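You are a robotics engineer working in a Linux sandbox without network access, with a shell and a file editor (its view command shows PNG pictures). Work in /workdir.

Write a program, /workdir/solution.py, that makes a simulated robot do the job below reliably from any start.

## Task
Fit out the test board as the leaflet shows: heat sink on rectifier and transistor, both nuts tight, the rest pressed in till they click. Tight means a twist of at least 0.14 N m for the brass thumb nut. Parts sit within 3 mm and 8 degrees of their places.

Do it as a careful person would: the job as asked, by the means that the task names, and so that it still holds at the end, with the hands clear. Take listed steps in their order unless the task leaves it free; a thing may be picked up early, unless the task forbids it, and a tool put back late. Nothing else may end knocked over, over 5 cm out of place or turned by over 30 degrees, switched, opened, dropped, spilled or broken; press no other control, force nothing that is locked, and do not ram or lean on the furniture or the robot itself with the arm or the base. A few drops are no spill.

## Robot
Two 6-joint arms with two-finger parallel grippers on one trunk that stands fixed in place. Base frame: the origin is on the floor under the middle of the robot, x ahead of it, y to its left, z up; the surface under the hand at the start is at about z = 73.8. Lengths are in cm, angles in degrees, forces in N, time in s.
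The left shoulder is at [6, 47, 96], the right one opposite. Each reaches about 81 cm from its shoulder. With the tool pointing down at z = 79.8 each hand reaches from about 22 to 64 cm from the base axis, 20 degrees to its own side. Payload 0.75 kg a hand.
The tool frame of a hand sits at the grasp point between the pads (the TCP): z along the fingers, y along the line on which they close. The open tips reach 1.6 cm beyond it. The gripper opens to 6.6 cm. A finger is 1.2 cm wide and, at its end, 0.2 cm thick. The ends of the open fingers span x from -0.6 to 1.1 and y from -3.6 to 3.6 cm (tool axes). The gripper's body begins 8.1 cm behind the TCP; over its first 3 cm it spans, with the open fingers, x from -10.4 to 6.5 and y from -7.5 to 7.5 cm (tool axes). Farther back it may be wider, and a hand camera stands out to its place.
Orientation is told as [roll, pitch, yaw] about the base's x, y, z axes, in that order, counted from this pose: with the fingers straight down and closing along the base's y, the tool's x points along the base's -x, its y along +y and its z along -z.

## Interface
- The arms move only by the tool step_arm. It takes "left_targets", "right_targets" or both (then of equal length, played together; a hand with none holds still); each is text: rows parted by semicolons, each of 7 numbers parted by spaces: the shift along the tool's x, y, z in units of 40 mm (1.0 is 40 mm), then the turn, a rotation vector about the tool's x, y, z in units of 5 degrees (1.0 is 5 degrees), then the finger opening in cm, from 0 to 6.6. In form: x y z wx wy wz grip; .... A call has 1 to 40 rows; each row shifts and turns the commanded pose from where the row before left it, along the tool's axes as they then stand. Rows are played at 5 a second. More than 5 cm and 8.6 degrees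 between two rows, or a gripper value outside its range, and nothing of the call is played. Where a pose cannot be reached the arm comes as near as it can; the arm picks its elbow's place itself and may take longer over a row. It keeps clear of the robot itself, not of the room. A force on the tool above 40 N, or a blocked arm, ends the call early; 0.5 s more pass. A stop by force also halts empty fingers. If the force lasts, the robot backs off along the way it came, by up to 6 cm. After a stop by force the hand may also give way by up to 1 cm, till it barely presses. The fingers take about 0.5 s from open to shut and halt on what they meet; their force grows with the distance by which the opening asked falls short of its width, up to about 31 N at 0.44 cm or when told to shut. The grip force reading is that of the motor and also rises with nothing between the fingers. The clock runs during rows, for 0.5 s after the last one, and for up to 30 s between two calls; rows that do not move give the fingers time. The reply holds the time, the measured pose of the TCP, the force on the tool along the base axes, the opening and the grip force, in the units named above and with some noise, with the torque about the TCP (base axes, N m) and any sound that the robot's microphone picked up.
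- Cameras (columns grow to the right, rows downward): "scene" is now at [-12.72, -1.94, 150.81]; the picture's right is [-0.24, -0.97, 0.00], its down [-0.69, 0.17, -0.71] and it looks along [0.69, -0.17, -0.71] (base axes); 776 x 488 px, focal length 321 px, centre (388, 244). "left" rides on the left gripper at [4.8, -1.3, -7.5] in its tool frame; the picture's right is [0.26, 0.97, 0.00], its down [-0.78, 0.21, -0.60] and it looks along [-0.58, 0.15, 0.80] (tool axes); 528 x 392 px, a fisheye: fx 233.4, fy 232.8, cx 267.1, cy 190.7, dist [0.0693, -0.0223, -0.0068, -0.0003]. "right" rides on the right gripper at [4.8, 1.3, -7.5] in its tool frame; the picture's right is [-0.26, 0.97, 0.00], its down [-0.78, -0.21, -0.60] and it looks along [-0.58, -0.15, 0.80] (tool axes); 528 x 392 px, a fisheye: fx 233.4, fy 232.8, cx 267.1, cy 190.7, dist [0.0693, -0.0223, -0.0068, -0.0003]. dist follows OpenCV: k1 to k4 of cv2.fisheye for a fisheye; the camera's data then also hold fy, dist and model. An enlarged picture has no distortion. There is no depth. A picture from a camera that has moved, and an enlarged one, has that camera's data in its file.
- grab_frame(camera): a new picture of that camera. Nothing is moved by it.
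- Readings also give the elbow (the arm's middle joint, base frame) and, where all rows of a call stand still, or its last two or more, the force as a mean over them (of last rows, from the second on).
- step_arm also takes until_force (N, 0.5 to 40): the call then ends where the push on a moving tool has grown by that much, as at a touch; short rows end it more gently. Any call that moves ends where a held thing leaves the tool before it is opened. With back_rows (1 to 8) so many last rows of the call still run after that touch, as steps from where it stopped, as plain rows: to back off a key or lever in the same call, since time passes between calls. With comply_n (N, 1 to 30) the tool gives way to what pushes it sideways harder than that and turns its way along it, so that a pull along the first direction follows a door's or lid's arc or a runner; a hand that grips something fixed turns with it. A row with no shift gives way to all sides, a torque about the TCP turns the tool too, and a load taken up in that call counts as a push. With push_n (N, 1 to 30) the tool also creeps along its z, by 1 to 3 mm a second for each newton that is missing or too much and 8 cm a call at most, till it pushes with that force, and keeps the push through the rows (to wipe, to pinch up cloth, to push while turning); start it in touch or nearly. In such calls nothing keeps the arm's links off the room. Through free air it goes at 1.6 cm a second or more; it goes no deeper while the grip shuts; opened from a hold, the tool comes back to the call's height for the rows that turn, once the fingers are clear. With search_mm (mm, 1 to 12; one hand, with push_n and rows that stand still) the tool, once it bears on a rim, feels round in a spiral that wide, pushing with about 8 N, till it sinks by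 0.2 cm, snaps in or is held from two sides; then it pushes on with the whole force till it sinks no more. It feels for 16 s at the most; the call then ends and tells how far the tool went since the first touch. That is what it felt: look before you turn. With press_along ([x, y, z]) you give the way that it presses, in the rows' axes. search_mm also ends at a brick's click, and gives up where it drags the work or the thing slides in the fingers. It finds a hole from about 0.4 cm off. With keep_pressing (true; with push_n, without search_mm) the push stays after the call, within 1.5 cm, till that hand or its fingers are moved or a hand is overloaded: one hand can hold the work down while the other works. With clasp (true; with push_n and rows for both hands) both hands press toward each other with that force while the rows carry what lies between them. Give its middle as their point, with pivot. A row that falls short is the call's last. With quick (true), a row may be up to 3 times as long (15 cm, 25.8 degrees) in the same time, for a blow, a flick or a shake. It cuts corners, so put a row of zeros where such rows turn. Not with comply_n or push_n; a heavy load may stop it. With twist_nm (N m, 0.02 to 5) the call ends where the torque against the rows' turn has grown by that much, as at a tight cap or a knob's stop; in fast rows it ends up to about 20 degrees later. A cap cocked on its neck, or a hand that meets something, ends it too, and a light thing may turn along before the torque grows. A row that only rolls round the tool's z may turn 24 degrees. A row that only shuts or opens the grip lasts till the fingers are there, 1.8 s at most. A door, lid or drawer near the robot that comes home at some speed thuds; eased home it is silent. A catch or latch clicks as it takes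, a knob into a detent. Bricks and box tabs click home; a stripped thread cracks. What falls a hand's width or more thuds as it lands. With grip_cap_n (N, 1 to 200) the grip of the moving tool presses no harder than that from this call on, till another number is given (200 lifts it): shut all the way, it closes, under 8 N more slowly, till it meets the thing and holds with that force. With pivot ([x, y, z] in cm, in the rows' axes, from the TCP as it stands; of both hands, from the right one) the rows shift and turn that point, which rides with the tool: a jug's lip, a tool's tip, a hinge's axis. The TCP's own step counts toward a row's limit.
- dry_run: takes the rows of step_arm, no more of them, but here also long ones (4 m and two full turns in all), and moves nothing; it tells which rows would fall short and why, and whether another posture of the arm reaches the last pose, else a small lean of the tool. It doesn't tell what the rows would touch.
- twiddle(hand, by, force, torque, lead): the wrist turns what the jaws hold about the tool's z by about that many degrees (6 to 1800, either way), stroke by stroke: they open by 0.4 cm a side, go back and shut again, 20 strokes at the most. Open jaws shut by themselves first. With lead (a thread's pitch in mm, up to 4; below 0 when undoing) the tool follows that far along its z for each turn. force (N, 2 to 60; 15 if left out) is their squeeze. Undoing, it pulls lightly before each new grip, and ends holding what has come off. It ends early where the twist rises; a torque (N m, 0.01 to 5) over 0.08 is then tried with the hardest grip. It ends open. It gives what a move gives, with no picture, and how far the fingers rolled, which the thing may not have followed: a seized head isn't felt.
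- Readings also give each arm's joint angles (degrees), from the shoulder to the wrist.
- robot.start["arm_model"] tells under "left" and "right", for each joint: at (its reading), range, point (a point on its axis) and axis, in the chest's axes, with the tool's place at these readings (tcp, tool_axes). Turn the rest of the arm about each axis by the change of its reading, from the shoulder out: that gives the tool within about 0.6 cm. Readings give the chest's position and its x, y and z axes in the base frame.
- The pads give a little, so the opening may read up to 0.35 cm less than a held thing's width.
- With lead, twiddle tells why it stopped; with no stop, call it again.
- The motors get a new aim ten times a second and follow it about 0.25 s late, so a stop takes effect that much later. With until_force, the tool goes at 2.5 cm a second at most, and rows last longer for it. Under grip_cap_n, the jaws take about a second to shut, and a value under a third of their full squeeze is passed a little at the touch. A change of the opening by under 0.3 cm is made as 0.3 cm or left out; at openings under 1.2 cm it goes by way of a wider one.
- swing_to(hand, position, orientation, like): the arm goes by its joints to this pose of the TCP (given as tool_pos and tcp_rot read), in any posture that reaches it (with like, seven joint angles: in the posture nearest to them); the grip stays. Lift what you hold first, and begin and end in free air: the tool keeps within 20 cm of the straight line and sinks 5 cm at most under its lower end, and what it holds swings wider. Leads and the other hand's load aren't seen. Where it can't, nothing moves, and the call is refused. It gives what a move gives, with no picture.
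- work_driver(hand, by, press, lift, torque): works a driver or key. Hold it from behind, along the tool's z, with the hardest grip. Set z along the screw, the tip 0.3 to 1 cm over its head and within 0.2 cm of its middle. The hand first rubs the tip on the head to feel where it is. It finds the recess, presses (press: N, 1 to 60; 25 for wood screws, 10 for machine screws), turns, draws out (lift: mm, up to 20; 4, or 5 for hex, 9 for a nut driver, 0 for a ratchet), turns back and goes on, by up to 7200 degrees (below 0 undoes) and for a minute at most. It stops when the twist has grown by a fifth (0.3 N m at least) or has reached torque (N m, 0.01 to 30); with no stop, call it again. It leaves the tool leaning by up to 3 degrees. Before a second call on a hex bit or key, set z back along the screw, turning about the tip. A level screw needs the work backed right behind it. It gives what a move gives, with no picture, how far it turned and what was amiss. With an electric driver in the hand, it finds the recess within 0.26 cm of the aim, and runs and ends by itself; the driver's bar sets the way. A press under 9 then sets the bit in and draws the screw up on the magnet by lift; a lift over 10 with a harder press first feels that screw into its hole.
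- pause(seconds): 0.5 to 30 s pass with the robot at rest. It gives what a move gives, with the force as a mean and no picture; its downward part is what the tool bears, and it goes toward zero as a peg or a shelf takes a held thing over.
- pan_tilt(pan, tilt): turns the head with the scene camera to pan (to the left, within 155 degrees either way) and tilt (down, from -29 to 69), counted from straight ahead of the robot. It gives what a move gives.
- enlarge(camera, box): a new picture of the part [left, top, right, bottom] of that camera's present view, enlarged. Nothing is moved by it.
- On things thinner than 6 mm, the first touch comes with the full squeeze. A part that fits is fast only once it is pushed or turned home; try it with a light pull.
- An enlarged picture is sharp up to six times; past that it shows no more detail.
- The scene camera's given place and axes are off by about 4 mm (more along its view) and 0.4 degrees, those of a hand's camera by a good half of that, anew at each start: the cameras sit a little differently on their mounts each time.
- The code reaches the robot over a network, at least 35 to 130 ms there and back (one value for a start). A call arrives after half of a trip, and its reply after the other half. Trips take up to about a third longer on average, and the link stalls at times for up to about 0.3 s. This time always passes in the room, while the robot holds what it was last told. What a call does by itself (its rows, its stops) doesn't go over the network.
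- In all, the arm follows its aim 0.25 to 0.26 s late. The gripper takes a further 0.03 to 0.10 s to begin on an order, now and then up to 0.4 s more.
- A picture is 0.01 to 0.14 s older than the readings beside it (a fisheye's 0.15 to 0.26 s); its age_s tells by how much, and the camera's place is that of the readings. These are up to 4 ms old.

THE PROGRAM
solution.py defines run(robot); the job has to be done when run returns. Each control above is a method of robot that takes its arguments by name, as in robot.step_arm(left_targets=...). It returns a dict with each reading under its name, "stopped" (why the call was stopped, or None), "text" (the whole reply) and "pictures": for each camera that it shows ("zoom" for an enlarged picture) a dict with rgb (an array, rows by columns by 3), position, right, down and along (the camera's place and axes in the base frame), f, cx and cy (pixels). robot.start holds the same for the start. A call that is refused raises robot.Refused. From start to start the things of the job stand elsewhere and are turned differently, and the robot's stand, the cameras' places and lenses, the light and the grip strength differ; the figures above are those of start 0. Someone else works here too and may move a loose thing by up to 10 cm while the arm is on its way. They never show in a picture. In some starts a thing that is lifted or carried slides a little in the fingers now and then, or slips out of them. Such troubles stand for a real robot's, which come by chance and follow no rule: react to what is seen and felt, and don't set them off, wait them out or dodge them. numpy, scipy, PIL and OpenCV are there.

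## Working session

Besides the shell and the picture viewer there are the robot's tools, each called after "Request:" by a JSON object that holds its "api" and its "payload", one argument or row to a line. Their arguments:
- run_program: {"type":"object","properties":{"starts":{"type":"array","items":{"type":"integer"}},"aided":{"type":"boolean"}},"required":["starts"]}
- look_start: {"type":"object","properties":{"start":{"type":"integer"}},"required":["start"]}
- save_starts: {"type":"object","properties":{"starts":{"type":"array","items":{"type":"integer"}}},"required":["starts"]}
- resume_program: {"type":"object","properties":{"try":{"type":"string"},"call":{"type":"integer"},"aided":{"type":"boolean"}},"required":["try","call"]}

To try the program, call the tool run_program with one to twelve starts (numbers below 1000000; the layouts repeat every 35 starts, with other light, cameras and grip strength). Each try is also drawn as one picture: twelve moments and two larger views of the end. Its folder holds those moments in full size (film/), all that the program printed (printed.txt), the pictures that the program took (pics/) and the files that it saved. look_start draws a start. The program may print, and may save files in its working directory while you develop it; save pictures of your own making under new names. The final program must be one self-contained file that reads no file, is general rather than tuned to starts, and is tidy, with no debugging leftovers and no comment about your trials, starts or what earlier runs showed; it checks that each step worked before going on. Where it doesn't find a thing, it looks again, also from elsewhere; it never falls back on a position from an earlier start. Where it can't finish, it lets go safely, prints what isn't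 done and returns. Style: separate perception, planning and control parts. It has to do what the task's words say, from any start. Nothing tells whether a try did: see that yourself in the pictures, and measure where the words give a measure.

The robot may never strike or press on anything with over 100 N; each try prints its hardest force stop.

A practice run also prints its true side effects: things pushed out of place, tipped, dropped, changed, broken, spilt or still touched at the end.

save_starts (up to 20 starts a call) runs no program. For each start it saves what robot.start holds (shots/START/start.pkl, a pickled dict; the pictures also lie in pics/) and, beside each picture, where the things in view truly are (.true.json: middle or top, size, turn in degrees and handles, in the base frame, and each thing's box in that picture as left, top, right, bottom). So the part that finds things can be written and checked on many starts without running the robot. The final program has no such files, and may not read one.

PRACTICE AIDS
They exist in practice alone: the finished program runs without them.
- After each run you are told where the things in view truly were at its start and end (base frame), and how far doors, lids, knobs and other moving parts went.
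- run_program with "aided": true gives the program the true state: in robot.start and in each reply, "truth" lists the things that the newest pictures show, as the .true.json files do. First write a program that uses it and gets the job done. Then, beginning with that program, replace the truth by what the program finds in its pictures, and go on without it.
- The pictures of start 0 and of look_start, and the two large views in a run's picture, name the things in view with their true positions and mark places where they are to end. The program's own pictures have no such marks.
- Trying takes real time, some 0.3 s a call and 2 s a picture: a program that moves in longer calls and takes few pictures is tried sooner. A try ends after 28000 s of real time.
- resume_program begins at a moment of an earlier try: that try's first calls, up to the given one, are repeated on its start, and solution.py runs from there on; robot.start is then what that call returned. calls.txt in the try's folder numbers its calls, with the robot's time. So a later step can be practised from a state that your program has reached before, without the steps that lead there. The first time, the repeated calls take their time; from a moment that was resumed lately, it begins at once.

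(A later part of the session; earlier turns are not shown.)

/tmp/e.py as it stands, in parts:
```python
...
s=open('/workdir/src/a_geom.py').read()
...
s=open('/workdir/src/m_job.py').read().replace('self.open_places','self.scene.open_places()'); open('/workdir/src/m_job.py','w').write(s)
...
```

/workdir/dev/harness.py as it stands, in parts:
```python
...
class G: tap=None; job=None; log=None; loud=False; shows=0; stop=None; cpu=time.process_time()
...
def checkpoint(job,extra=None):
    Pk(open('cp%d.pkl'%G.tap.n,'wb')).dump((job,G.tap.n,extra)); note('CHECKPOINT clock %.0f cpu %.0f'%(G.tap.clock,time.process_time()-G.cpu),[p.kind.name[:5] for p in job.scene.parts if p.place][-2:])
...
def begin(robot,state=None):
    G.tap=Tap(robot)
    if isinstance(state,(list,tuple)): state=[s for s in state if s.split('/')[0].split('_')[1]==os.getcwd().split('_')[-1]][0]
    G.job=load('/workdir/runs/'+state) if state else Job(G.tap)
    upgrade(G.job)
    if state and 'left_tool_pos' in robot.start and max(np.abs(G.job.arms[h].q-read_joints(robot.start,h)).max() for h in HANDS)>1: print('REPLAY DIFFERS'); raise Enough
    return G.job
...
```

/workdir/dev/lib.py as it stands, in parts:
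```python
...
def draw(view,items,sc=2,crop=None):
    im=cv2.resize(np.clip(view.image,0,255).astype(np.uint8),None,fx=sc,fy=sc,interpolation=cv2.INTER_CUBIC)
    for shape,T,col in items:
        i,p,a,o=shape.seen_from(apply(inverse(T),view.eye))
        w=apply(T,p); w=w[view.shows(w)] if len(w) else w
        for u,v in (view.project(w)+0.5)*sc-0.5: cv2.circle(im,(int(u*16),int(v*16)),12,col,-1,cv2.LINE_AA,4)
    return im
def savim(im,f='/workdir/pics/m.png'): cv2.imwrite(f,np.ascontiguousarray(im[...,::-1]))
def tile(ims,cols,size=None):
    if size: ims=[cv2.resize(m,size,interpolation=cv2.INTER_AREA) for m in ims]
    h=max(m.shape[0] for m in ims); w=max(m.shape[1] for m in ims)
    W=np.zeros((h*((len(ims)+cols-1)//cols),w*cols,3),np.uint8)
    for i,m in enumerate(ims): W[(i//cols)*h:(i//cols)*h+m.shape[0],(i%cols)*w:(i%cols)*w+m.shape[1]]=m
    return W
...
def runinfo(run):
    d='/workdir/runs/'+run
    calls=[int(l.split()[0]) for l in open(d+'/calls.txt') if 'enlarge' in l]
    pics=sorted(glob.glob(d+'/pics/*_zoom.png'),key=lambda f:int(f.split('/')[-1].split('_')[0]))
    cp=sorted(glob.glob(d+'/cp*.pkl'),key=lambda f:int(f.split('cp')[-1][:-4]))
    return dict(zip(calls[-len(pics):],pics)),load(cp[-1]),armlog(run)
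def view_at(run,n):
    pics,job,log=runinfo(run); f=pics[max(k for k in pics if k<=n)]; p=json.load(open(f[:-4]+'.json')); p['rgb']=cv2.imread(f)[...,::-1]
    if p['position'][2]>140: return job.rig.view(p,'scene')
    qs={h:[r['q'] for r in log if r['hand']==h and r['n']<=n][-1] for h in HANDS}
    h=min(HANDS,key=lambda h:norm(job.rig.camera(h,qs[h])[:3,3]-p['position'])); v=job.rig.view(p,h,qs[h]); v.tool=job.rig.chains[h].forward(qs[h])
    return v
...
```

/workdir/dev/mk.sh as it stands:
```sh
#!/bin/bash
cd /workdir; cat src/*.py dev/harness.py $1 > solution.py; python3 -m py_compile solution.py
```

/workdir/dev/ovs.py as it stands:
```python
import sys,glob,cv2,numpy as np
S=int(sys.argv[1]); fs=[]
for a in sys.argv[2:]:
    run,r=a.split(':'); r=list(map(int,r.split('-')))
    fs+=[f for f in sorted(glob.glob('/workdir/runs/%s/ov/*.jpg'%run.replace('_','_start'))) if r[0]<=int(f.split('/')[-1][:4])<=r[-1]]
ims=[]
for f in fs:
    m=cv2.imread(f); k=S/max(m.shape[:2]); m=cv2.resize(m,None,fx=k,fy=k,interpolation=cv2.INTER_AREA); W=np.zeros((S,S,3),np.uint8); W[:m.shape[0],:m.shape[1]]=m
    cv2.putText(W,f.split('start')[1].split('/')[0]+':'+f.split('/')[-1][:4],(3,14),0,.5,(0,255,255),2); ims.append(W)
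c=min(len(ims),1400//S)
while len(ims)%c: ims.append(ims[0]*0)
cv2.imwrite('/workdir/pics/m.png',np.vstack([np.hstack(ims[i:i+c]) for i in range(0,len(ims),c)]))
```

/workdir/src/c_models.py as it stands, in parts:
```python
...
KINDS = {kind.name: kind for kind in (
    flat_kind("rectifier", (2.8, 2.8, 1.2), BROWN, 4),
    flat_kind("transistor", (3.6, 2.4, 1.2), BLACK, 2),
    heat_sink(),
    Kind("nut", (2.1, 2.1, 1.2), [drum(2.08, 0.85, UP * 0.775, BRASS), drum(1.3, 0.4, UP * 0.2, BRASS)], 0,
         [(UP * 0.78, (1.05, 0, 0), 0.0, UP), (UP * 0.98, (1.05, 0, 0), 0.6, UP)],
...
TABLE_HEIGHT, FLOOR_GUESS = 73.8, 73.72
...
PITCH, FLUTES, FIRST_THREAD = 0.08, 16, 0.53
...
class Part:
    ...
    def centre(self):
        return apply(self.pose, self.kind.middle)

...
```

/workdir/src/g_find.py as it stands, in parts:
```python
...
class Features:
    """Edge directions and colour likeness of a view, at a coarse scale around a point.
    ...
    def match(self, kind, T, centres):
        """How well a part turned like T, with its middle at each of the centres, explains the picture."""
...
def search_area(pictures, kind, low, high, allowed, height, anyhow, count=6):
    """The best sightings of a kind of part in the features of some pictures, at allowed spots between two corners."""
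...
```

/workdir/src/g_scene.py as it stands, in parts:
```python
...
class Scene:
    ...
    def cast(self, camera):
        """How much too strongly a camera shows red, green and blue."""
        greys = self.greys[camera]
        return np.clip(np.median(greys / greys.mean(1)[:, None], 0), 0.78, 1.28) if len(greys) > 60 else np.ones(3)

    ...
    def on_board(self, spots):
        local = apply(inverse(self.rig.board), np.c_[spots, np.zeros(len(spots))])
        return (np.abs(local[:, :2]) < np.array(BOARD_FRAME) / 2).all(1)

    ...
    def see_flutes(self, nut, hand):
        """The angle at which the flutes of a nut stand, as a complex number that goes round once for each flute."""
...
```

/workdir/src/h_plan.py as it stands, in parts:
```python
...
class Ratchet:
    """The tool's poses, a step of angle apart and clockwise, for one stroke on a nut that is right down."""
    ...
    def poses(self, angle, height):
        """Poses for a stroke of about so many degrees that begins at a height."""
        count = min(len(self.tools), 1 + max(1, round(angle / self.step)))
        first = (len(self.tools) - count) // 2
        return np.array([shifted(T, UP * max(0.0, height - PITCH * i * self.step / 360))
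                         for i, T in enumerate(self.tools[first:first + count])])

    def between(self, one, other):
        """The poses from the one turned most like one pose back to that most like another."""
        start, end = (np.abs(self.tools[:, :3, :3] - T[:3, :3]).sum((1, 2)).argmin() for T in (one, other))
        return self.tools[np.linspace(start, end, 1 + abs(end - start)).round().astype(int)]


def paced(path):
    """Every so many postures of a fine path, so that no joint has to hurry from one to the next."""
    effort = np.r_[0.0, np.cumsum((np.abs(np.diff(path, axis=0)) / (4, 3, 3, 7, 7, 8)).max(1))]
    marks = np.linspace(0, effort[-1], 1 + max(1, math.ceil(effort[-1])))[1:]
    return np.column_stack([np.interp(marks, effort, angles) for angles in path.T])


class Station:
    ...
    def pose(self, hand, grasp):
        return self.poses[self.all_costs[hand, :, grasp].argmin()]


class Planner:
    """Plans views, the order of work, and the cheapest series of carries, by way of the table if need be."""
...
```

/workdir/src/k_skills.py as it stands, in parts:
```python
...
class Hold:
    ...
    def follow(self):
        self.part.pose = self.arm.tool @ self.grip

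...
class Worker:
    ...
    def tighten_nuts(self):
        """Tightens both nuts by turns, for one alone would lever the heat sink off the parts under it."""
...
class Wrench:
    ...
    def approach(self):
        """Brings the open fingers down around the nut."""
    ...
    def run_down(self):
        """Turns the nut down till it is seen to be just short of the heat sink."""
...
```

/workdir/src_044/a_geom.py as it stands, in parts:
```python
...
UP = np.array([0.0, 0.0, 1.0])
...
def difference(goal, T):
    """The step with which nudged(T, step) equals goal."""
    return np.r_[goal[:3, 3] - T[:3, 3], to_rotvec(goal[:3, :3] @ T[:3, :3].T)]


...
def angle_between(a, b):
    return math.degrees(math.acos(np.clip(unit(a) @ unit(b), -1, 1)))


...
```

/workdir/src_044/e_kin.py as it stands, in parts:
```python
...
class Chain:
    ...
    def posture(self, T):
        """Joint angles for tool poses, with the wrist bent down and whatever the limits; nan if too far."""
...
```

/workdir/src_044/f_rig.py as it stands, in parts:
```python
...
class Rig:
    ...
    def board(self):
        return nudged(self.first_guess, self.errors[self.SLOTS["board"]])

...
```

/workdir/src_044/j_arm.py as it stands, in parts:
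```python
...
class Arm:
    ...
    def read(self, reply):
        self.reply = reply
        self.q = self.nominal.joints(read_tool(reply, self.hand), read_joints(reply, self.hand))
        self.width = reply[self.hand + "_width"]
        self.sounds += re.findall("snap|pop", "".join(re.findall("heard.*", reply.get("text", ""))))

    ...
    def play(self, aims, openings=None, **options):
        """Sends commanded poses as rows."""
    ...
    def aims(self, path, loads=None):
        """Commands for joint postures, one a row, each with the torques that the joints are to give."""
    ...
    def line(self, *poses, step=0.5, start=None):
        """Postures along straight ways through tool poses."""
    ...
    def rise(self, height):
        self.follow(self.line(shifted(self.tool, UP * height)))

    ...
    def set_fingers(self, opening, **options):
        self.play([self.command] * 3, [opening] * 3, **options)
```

```bash
cd /workdir; cat > dev/x2.py <<'E'
def measure(w):
    job=G.job; w.height=0.0; w.approach(); arm=w.arm; r=w.ratchet
    tools=pose(None,w.shift)@r.poses(75,0.0)
    way_back=pose(None,w.shift+UP*0.3)@r.between(arm.tool,tools[0])
    arm.follow(paced(arm.chain.posture(np.concatenate([way_back,tools[:1]]))),familiar=True)
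    for grip in (0,1):
        arm.follow(arm.line(tools[0])); f0=job.scene.see_flutes(w.nut,arm.hand); tot=0; out=[]
        if grip: arm.set_fingers(0.0)
        for T in tools[1:(5 if not grip else None)]:
            arm.play(arm.aims([arm.chain.posture(T)])*3)
            f=job.scene.see_flutes(w.nut,arm.hand) if grip else f0; tot+=np.degrees(np.angle(f*np.conj(f0)))/FLUTES; f0=f
            out.append('%.0f:%.2f:%.1f:%.0f'%(difference(arm.tool,tools[0])[5],arm.reply[arm.hand+'_moment'][2],difference(arm.tool,T)[5],tot))
        print('nut',w.place.at[0],'grip',grip,' '.join(out))
    arm.set_fingers(r.opening); arm.rise(2.5)
def run(robot):
    job=begin(robot,'045_start436/cp166.pkl'); G.loud=False
    _r=Planner.ratchets
    def steep(s,foot,terrain,roll,opening,crowding):
        for m,r in _r(s,foot,terrain,roll,opening,crowding):
            lean=angle_between(r.tools[0][:3,2],-UP)
            if lean>49:
                if G.short: i=max(0,(len(r.tools)-10)//2); r=Ratchet(r.hand,r.tools[i:i+10],r.step,r.opening)
                yield m,r
    G.short=False
    a,b=job.worker.wrenches.values(); a.run_down(); b.run_down(); checkpoint(job); print('run down at',G.tap.n)
    G.short=True; Planner.ratchets=steep
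    job.worker.tighten_nuts(); checkpoint(job); print('tight at',G.tap.n)
    Planner.ratchets=_r
    for w in (a,b): measure(w)
E
bash dev/mk.sh dev/x2.py
```

```text
(no output)
```

Request:
{"api": "resume_program", "payload": {
  "try": "045_start436",
  "call": 166,
  "aided": true
}}

```text
start 436: the program ran to its end; ended at 1382 s after 571 calls; force stops 0; side effects: none; picture: runs/046_start436/film.png
truly, at the start (base frame, cm): bridge rectifier middle [34.7, 1.3, 74.4], turned 116.0 degrees; power transistor middle [34.9, 40.1, 74.4], turned 58.0 degrees; long heat sink middle [30.8, 22.5, 75.0], turned 79.0 degrees; choke coil middle [38.7, -24.2, 74.5], turned -157.0 degrees; black box capacitor middle [30.1, -7.9, 74.6], turned 89.0 degrees; black box capacitor middle [34.8, 33.4, 74.6], turned 63.0 degrees; grey box capacitor middle [32.1, -13.9, 74.9], turned -57.0 degrees; small transformer middle [46.6, 1.8, 75.1], turned 170.0 degrees; yellow box capacitor middle [42.1, 30.0, 74.4], turned -111.0 degrees; plug-in relay middle [44.1, -28.6, 74.5], turned 84.0 degrees; blue can capacitor middle [35.0, 11.0, 74.6], turned 165.0 degrees; blue can capacitor middle [39.5, -6.6, 74.6], turned -2.0 degrees; purple can capacitor middle [36.7, 25.4, 74.4], turned 114.0 degrees; fuse carrier middle [45.1, -14.4, 74.4], turned 1.0 degrees; control card middle [46.1, -2.5, 74.2], turned -13.0 degrees; round buzzer middle [31.9, -28.8, 74.2], turned 37.0 degrees
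truly, at the end (base frame, cm): bridge rectifier middle [54.3, 20.6, 76.2], turned 0.0 degrees; power transistor middle [54.3, 16.2, 76.1], turned -90.0 degrees; long heat sink middle [54.3, 18.2, 78.0], turned -91.0 degrees; choke coil middle [38.7, -24.2, 74.5], turned -157.0 degrees; black box capacitor middle [30.1, -7.9, 74.6], turned 89.0 degrees; black box capacitor middle [34.8, 33.4, 74.6], turned 63.0 degrees; grey box capacitor middle [32.1, -13.9, 74.9], turned -57.0 degrees; small transformer middle [46.6, 1.8, 75.1], turned 170.0 degrees; yellow box capacitor middle [42.1, 30.0, 74.4], turned -111.0 degrees; plug-in relay middle [44.1, -28.6, 74.5], turned 84.0 degrees; blue can capacitor middle [35.0, 11.0, 74.6], turned 165.0 degrees; blue can capacitor middle [39.5, -6.6, 74.6], turned -2.0 degrees; purple can capacitor middle [36.7, 25.4, 74.4], turned 114.0 degrees; fuse carrier middle [45.1, -14.4, 74.4], turned 1.0 degrees; control card middle [46.1, -2.5, 74.2], turned -13.0 degrees; round buzzer middle [31.9, -28.8, 74.2], turned 37.0 degrees
run down at 279
tight at 597
nut -8.6 grip 0 -3:0.10:-0.1:0 -5:0.11:0.4:0 -8:0.04:0.1:0 -11:0.11:0.0:0
nut -8.6 grip 1 -2:0.26:0.5:-4 -5:0.28:0.6:-5 -8:0.33:0.6:-5 -11:0.33:0.6:-6 -14:0.31:0.5:-6 -16:0.29:0.4:-5 -19:0.27:0.8:-4 -22:0.22:0.4:-4 -25:0.22:0.7:-7 -28:0.16:0.1:-7 -31:0.15:0.2:-8 -33:0.21:0.5:-8 -36:0.25:0.6:-7 -39:0.30:0.5:-6 -41:0.38:1.0:-7 -44:0.36:0.8:-7 -47:0.27:0.5:-7 -50:0.37:0.9:-7 -53:0.24:0.7:-9 -56:0.21:0.4:-10 -59:0.21:0.4:-9 -62:0.20:0.3:-10 -64:0.19:0.7:-7 -67:0.25:0.7:-8 -70:0.26:0.6:-9 -73:0.33:0.6:-8 -75:0.37:0.8:-9
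nut 2.6 grip 0 -2:0.06:0.4:0 -6:0.08:0.0:0 -8:0.06:0.2:0 -11:0.06:0.4:0
nut 2.6 grip 1 -2:0.25:0.4:-5 -5:0.29:0.5:-4 -8:0.26:0.7:-2 -10:0.31:0.9:-2 -13:0.30:0.8:-3 -17:0.28:0.4:-5 -19:0.29:0.7:-6 -22:0.18:0.6:-7 -25:0.21:0.3:-8 -28:0.15:0.3:-8 -30:0.17:0.5:-5 -33:0.17:0.4:-2 -36:0.27:0.3:-2 -39:0.26:0.6:-4 -41:0.26:0.8:-6 -45:0.28:0.5:-8 -47:0.25:0.6:-9 -50:0.25:0.6:-9 -53:0.25:0.4:-10 -56:0.24:0.4:-3 -58:0.17:0.6:-3 -62:0.18:0.3:-3 -64:0.18:0.7:-6 -67:0.22:0.7:-9 -70:0.28:0.6:-11 -73:0.35:0.5:-11 -75:0.23:0.7:-13
```

```bash
cd /workdir; cat dev/lg.sh; grep -nE "MISHAP|drag" runs/045_*/log.txt | sed 's/runs.045_start//; s/.log.txt//' | cut -c1-170; echo; grep -vE "^[0-9]+ (seen|  board|  flat)" runs/045_start392/log.txt | awk '$1>=94 && $1<=150' | cut -c1-170 | head -40
```

```text
# run from to
awk -v a=$2 -v b=${3:-99999} '$1>=a && $1<=b' runs/$1/log.txt | grep -v "seen \|  board \|stroke\|CHECKP" | sed 's/  */ /g; s/\[ /[/g; s/0\.\([0-9][0-9]\)/.\1/g; s/ tilt 0//; s/ sd \[[^]]*\]//' | cut -c1-${4:-140}
392:149:174 MISHAP the heat sink isn't where it was seen ['advance', 'bring', 'pick', '_examine', 'examine']
392:239:245 MISHAP the fingers closed to 0.0 cm on the heat sink ['advance', 'bring', 'pick']
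392:608:787 drag [-1.59  0.21  0.00] [ 0.14  0.03 -0.06 -0.24 -0.25  0.30] true [-7.90 12.90 -2.21] yaw 28 tilt 90
392:609:788 dragged [-1.38  0.11 -0.03 -0.41 -0.60  0.24] true [-8.50 12.90 -2.11] yaw -162 tilt 96
392:763:966 MISHAP the fingers didn't get down around the control card ['advance', 'bring', 'pick']
392:853:1053 MISHAP the control card doesn't go down in its place ['advance', 'bring', 'click', 'set_in']
398:403:722 MISHAP the fingers didn't get down around the black capacitor ['advance', 'bring', 'pick']
400:127:148 MISHAP the heat sink didn't go into its place ['advance', 'bring', 'lay', 'set_in', 'feel_way_in']
404:106:133 MISHAP the left arm stopped: stopped in row 26 (left hand): the held thing left the tool; the commanded pose is now the measured one ['advance', 'bring', 'scr
421:59:81 MISHAP the transistor has slipped ['advance', 'bring', 'lay', 'set_in', 'feel_way_in', 'lower']
421:64:86 MISHAP the transistor has turned in the fingers ['recover', 'free_hands', 'set_aside', 'put_down', 'carry']
421:134:147 MISHAP the transistor didn't go into its place ['advance', 'bring', 'lay', 'set_in', 'feel_way_in']
421:226:233 MISHAP the rectifier isn't seen in its place ['advance', 'bring', 'lay', 'check_seat']
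421:513:772 MISHAP the right arm stopped: stopped in row 6 (right hand): the held thing left the tool; the commanded pose is now the measured one ['advance', 'bring', 'cl
422:74:97 MISHAP the transistor didn't go into its place ['advance', 'bring', 'lay', 'set_in', 'feel_way_in']
422:509:1042 MISHAP the right arm stopped: stopped in row 11 (right hand): the held thing left the tool; the commanded pose is now the measured one ['advance', 'bring', '
429:827:1499 MISHAP the control card isn't seen in its place ['advance', 'bring', 'click', 'check_seat']
435:29:57 MISHAP the transistor has slipped ['advance', 'bring', 'lay', 'set_in', 'feel_way_in', 'carry']
435:501:1053 MISHAP the choke didn't go into its place ['advance', 'bring', 'click', 'set_in', 'feel_way_in']

94 examine heat sink merit 0.37 sup 0.70 sure 9.0 [-0.17 -0.84  0.86] back 0.00 
96 examine heat sink merit 0.18 sup 0.56 sure 9.0 [-1.79  0.87 -0.09] back 0.00 
98 examine heat sink merit 0.26 sup 0.54 sure 9.0 [1.66 2.10 0.72] back 0.00 
100 examine heat sink merit 0.17 sup 0.55 sure 9.0 [-0.99 -0.78 -1.51] back 0.00 
108 survey: missing []
110 examine heat sink merit 0.31 sup 0.53 sure 9.0 [ 0.85 -0.82  0.01] back 0.00 
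112 examine heat sink merit 0.07 sup 0.34 sure 9.0 [1.77 1.32 0.72] back 0.00 
119 survey: missing []
121 examine heat sink merit 0.34 sup 0.56 sure 9.0 [ 0.89 -0.22  0.03] back 0.00 
123 examine heat sink merit 0.16 sup 0.53 sure 9.0 [-2.21  0.35  0.27] back 0.00 
129 examine heat sink merit 0.27 sup 0.54 sure 9.0 [0.08 0.64 0.43] back 0.00 
131 examine heat sink merit 0.21 sup 0.44 sure 9.0 [-2.52 -0.30 -0.37] back 0.00 
137 examine heat sink merit 0.36 sup 0.63 sure 9.0 [-0.31 -0.57  0.85] back 0.00 
139 examine heat sink merit 0.28 sup 0.58 sure 9.0 [1.49 1.51 0.09] back 0.00 
141 examine heat sink merit 0.22 sup 0.55 sure 9.0 [-1.53  1.86 -0.35] back 0.00 
143 examine heat sink merit 0.12 sup 0.34 sure 9.0 [-0.08 -2.41 -0.08] back 0.00 
147 examine heat sink merit 0.53 sup 0.81 sure 9.0 [-0.02 -0.05 -0.01] back 0.00 
```

```bash
cd /workdir; bash dev/lg.sh 045_start392 88 262 150 | head -70; python3 dev/ovs.py 330 045_392:94-147
```

```text
92 in place? transistor 0 [.98 .86 .85 .86 .91] [.90 .80 .65 .72 .70] [.02 -.05 .02 -1.88 .07 -.43] true [.00 .00 .04] yaw 90
94 examine heat sink merit .37 sup .70 sure 9.0 [-.17 -.84 .86] back .00 
94 flat .24 tilt 6.8 True true [-22.10 -.70 -3.01] yaw -89
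96 examine heat sink merit .18 sup .56 sure 9.0 [-1.79 .87 -.09] back .00 
96 flat .19 tilt 23.4 True true [-22.10 -.70 -3.01] yaw -89
98 examine heat sink merit .26 sup .54 sure 9.0 [1.66 2.10 .72] back .00 
98 flat .28 tilt 9.3 True true [-22.10 -.70 -3.01] yaw -89
100 examine heat sink merit .17 sup .55 sure 9.0 [-.99 -.78 -1.51] back .00 
108 survey: missing []
110 examine heat sink merit .31 sup .53 sure 9.0 [.85 -.82 .01] back .00 
110 flat .40 tilt 6.7 True true [-22.10 -.70 -3.01] yaw -89
112 examine heat sink merit .07 sup .34 sure 9.0 [1.77 1.32 .72] back .00 
119 survey: missing []
121 examine heat sink merit .34 sup .56 sure 9.0 [.89 -.22 .03] back .00 
121 flat .29 tilt 7.9 True true [-22.10 -.70 -3.01] yaw -89
123 examine heat sink merit .16 sup .53 sure 9.0 [-2.21 .35 .27] back .00 
129 examine heat sink merit .27 sup .54 sure 9.0 [.08 .64 .43] back .00 
129 flat .47 tilt 2.2 False true [-22.10 -.70 -3.01] yaw -89
131 examine heat sink merit .21 sup .44 sure 9.0 [-2.52 -.30 -.37] back .00 
137 examine heat sink merit .36 sup .63 sure 9.0 [-.31 -.57 .85] back .00 
137 flat .42 tilt 18.4 True true [-22.10 -.70 -3.01] yaw -89
139 examine heat sink merit .28 sup .58 sure 9.0 [1.49 1.51 .09] back .00 
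139 flat .10 tilt 24.0 True true [-22.10 -.70 -3.01] yaw -89
141 examine heat sink merit .22 sup .55 sure 9.0 [-1.53 1.86 -.35] back .00 
141 flat .26 tilt 16.4 True true [-22.10 -.70 -3.01] yaw -89
143 examine heat sink merit .12 sup .34 sure 9.0 [-.08 -2.41 -.08] back .00 
147 examine heat sink merit .53 sup .81 sure 9.0 [-.02 -.05 -.01] back .00 
147 flat .55 tilt 1.8 True true [-22.10 -.70 -3.01] yaw -89
151 examine heat sink merit .10 sup .34 sure 9.0 [-.03 -.49 .12] back .00 
156 examine heat sink merit .25 sup .69 sure 9.0 [1.74 -.57 .68] back .00 
156 flat .57 tilt 8.5 True true [-22.10 -.70 -3.01] yaw -89
158 examine heat sink merit .10 sup .49 sure 9.0 [.80 -1.15 .38] back .00 
167 examine heat sink merit .22 sup .51 sure 9.0 [-.68 -.87 -.05] back .00 
167 flat .51 tilt 5.9 False true [-22.10 -.70 -3.01] yaw -89
169 examine heat sink merit .34 sup .63 sure 9.0 [-.04 -.12 .05] back .51 
169 flat .61 tilt 1.3 False true [-22.10 -.70 -3.01] yaw -89
169 plan heat sink left stage cost 4.7 w 3.6 lean 30 60 room 31 17
171 examine heat sink merit .30 sup .67 sure 9.0 [-2.17 -.52 .91] back .00 
171 flat .60 tilt 12.0 True true [-22.10 -.70 -3.01] yaw -89
171 plan heat sink left stage cost 4.6 w 3.6 lean 46 40 room 11 50
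174 examine heat sink merit .14 sup .46 sure 9.0 [-.41 .04 .03] back .67 
178 in place? transistor 0 [.98 .78 .90 .77 .98] [1.00 .87 .43 .69 1.00] [.02 -.02 -.02 -2.64 .38 .15] true [.00 .00 .04] yaw 90
178 in place? rectifier 0 [.97 .91 .93 .87 .89] [.94 .56 .48 .49 .80] [.02 -.01 -.00 .10 .55 -.16] true [.00 .00 .04] yaw 180
184 survey: missing ['heat sink']
190 survey: missing ['heat sink']
196 survey: missing ['heat sink']
202 examine heat sink merit .41 sup .67 sure 9.0 [-.64 -.03 1.41] back .00 
202 flat .35 tilt 5.6 True true [-22.10 -.70 -3.01] yaw -89
205 examine heat sink merit .11 sup .41 sure 9.0 [1.79 -.00 -1.19] back .00 
209 examine heat sink merit .23 sup .54 sure 9.0 [-.28 -2.17 .69] back .00 
209 flat .36 tilt 13.3 True true [-22.10 -.70 -3.01] yaw -89
212 examine heat sink merit .18 sup .46 sure 9.0 [.22 .98 -.03] back .50 
216 examine heat sink merit .29 sup .59 sure 9.0 [-.22 -.21 .06] back .00 
216 flat .55 tilt 7.0 False true [-22.10 -.70 -3.01] yaw -89
218 examine heat sink merit .34 sup .66 sure 9.0 [.41 -1.54 .16] back .00 
218 flat .11 tilt 15.8 True true [-22.10 -.70 -3.01] yaw -89
220 examine heat sink merit .16 sup .52 sure 9.0 [1.82 .07 .40] back .00 
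236 examine heat sink merit .19 sup .61 sure 9.0 [-2.27 -.12 5.53] back .00 
236 flat .24 tilt 8.7 True true [-22.10 -.70 -3.01] yaw -89
238 examine heat sink merit .29 sup .62 sure 9.0 [2.00 -.65 -5.13] back .54 
238 flat .37 tilt 8.6 True true [-22.10 -.70 -3.01] yaw -89
238 plan heat sink left stage cost 4.6 w 3.6 lean 28 55 room 33 19
240 examine heat sink merit .27 sup .61 sure 9.0 [-2.08 -.37 .77] back .00 
240 flat .58 tilt 14.7 False true [-22.10 -.70 -3.01] yaw -89
240 plan heat sink left stage cost 4.7 w 3.6 lean 40 50 room 28 12
242 examine heat sink merit .24 sup .54 sure 9.0 [.10 -.43 .00] back .65 
242 flat .54 tilt 2.6 False true [-22.10 -.70 -3.01] yaw -89
243 arrive [-.03 -.05 .02] [-.08 .05 .02]
244 width 8.0 0.0 3.6 0.0
245 MISHAP the fingers closed to 0.0 cm on the heat sink ['advance', 'bring', 'pick']
```

View /workdir/pics/m.png

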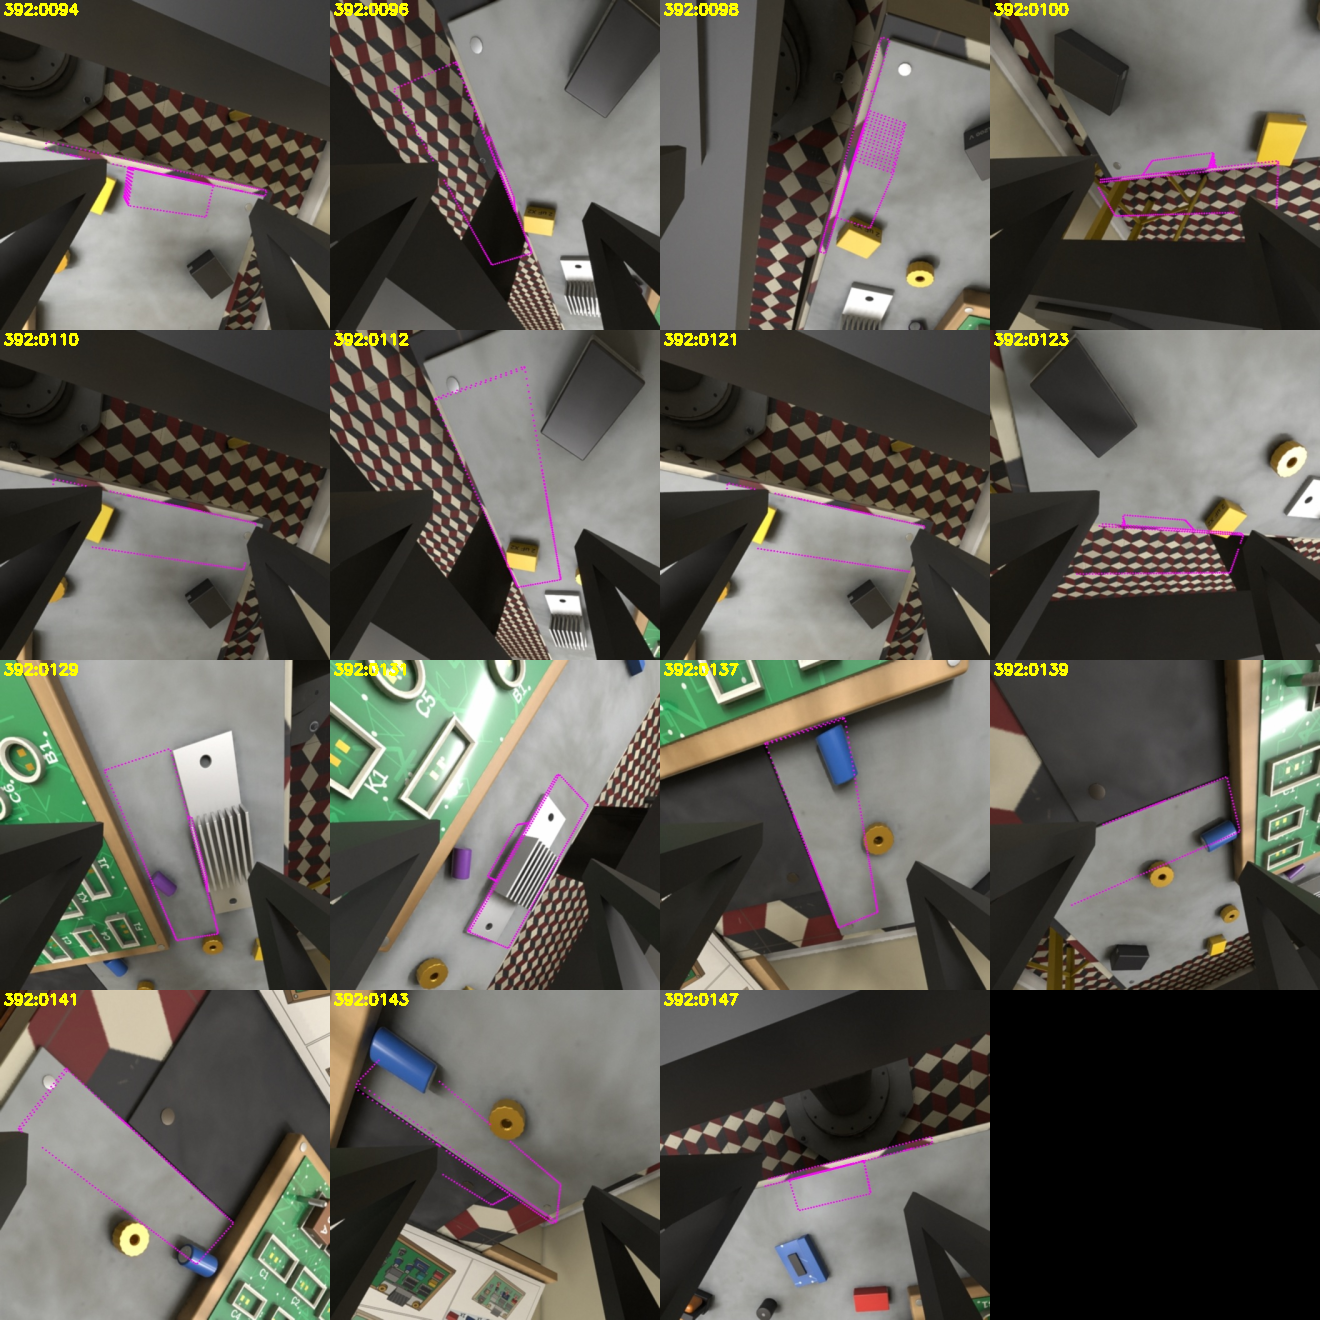

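```bash
cd /workdir; for r in 044 045; do grep -h "seen heat" runs/${r}_*/log.txt | awk '{printf "%s:%s ", $1,$(NF-1)}'; echo; done; grep -h "seen heat" runs/04[45]_start392/log.txt | head -8; python3 - <<'E'
import glob,re,collections,numpy as np
d=collections.defaultdict(list)
for f in glob.glob('/workdir/runs/04[45]*/log.txt'):
    for l in open(f):
        m=re.match(r'(\d+) examine (.*) merit ([\d.]+) sup ([\d.]+)',l)
        if m and not ('045_start392' in f and m[2]=='heat sink' and int(m[1])<246): d[m[2]].append((float(m[3]),float(m[4])))
for k,v in d.items():
    v=np.array(v); print(k.ljust(17),len(v),'merit',np.sort(v[:,0])[:5],np.median(v[:,0]),'sup',np.sort(v[:,1])[:5],np.median(v[:,1]))
E
cat > dev/n7.py <<'E'
import sys; exec(open('/workdir/dev/lib.py').read()); os.chdir('/tmp')
def note(*a,**k): pass
def overview(run):
    pics,job,log=runinfo(run); n=min(int(l.split()[0]) for l in open('/workdir/runs/%s/log.txt'%run) if 'survey' in l or ' seen ' in l)
    ns=sorted(k for k in pics if k<=n)[-6:]; B=job.rig.board[:3,3]
    points=[B+(x,y,-1.0) for x in (-14.0,0.0) for y in (-40.0,-12.0,16.0)]; out=[]
    for k,p in zip(ns,points):
        v=view_at(run,k); v.cast=job.scene.cast('scene'); out.append(Features(v,p))
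    return job,out
if __name__=='__main__':
  ims=[]
  for run in sys.argv[1:]:
    job,pictures=overview(run); sc=job.scene; low,high=job.rig.board[:2,3]+sc.AREA; k=KINDS['heat sink']
    ss=search_area(pictures,k,low,high,lambda s:~sc.on_board(s),FLOOR_GUESS,False)
    print(run,['%s m%.2f s%.2f l%.2f'%(np.round(s.centre[:2]-job.rig.board[:2,3]),s.merit,s.support,s.lining) for s in ss])
    for i in (1,2): ims.append(draw(pictures[i].view,[(k.shape,s.pose,(255,0,255)) for s in ss],1))
  savim(tile(ims,2))
E
OMP_NUM_THREADS=1 python3 dev/n7.py 044_start392 045_start392
```

```text
44:0.48 41:0.6 44:0.61 147:0.59 46:0.5 44:0.22 107:0.22 118:0.23 128:0.35 44:0.55 42:0.62 91:0.63 110:0.63 158:0.63 186:0.63 228:0.62 44:0.59 98:0.59 44:0.55 68:0.55 88:0.55 97:0.55 107:0.55 114:0.55 121:0.55 128:0.55 135:0.55 39:0.47 43:0.5 44:0.52 
44:0.22 108:0.23 119:0.23 127:0.25 135:0.29 145:0.49 154:0.21 165:0.32 200:0.47 207:0.22 214:0.3 234:0.2 270:0.46 277:0.25 293:0.49 42:0.62 44:0.57 44:0.58 167:0.55 44:0.52 44:0.49 105:0.48 167:0.48 240:0.48 44:0.54 116:0.53 44:0.62 39:0.65 39:0.66 44:0.52 76:0.52 39:0.51 
44 seen heat sink [23.03 35.81 74.98] 0.22 4.5
107 seen heat sink [23.02 35.81 74.98] 0.22 4.5
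118 seen heat sink [23.04 35.79 74.99] 0.23 4.5
128 seen heat sink [27.01 17.58 75.22] 0.35 4.5
44 seen heat sink [23.05 35.81 74.98] 0.22 4.5
108 seen heat sink [23.06 35.81 74.98] 0.23 4.5
119 seen heat sink [23.06 35.81 74.98] 0.23 4.5
127 seen heat sink [30.31 16.73 75.17] 0.25 4.5
rectifier         90 merit [0.28 0.29 0.31 0.32 0.34] 0.715 sup [0.84 0.86 0.87 0.87 0.88] 0.95
transistor        66 merit [0.09 0.32 0.36 0.57 0.59] 0.7 sup [0.3  0.86 0.87 0.87 0.88] 0.97
heat sink         83 merit [0.03 0.09 0.11 0.14 0.17] 0.51 sup [0.23 0.25 0.32 0.5  0.52] 0.82
nut               115 merit [0.   0.08 0.28 0.38 0.4 ] 0.8 sup [0.   0.49 0.72 0.74 0.78] 0.95
choke             102 merit [0.02 0.02 0.19 0.31 0.44] 0.61 sup [0.15 0.21 0.68 0.74 0.8 ] 0.94
transformer       51 merit [0.37 0.42 0.46 0.46 0.47] 0.58 sup [0.76 0.78 0.81 0.84 0.84] 0.93
grey capacitor    79 merit [0.03 0.36 0.39 0.41 0.41] 0.68 sup [0.14 0.67 0.71 0.74 0.76] 0.89
black capacitor   147 merit [0.44 0.56 0.57 0.57 0.59] 0.79 sup [0.84 0.85 0.85 0.86 0.86] 0.98
purple can        62 merit [0.37 0.37 0.42 0.46 0.47] 0.67 sup [0.7  0.84 0.86 0.87 0.87] 0.93
blue can          95 merit [0.46 0.48 0.51 0.52 0.56] 0.74 sup [0.85 0.87 0.87 0.89 0.89] 0.95
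relay             107 merit [0.4  0.41 0.42 0.43 0.44] 0.64 sup [0.85 0.85 0.89 0.89 0.89] 0.96
yellow capacitor  54 merit [0.68 0.71 0.72 0.73 0.74] 0.86 sup [0.94 0.95 0.95 0.95 0.95] 0.97
buzzer            43 merit [0.02 0.42 0.53 0.63 0.63] 0.73 sup [0.29 0.86 0.91 0.92 0.92] 0.95
control card      94 merit [0.37 0.4  0.41 0.42 0.42] 0.57 sup [0.65 0.69 0.71 0.72 0.72] 0.92
fuse carrier      72 merit [0.56 0.57 0.6  0.61 0.61] 0.785 sup [0.9  0.94 0.94 0.94 0.95] 0.98
044_start392 ['[-19.00 -20.00] m0.09 s0.20 l0.94', '[-19.00 -23.00] m0.09 s0.20 l0.94', '[-19.00 -19.00] m0.06 s0.12 l0.99', '[-19.00  -7.00] m0.07 s0.19 l0.90', '[-19.00  22.00] m0.08 s0.17 l0.73', '[-19.00 -12.00] m0.08 s0.20 l0.96']
045_start392 ['[-19.00 -20.00] m0.06 s0.13 l1.00', '[-19.00 -23.00] m0.09 s0.20 l0.98', '[-19.00  -7.00] m0.06 s0.17 l0.84', '[-19.00 -19.00] m0.09 s0.21 l0.97', '[-19.00  22.00] m0.06 s0.14 l0.88', '[-19.00 -11.00] m0.08 s0.20 l0.95']
```

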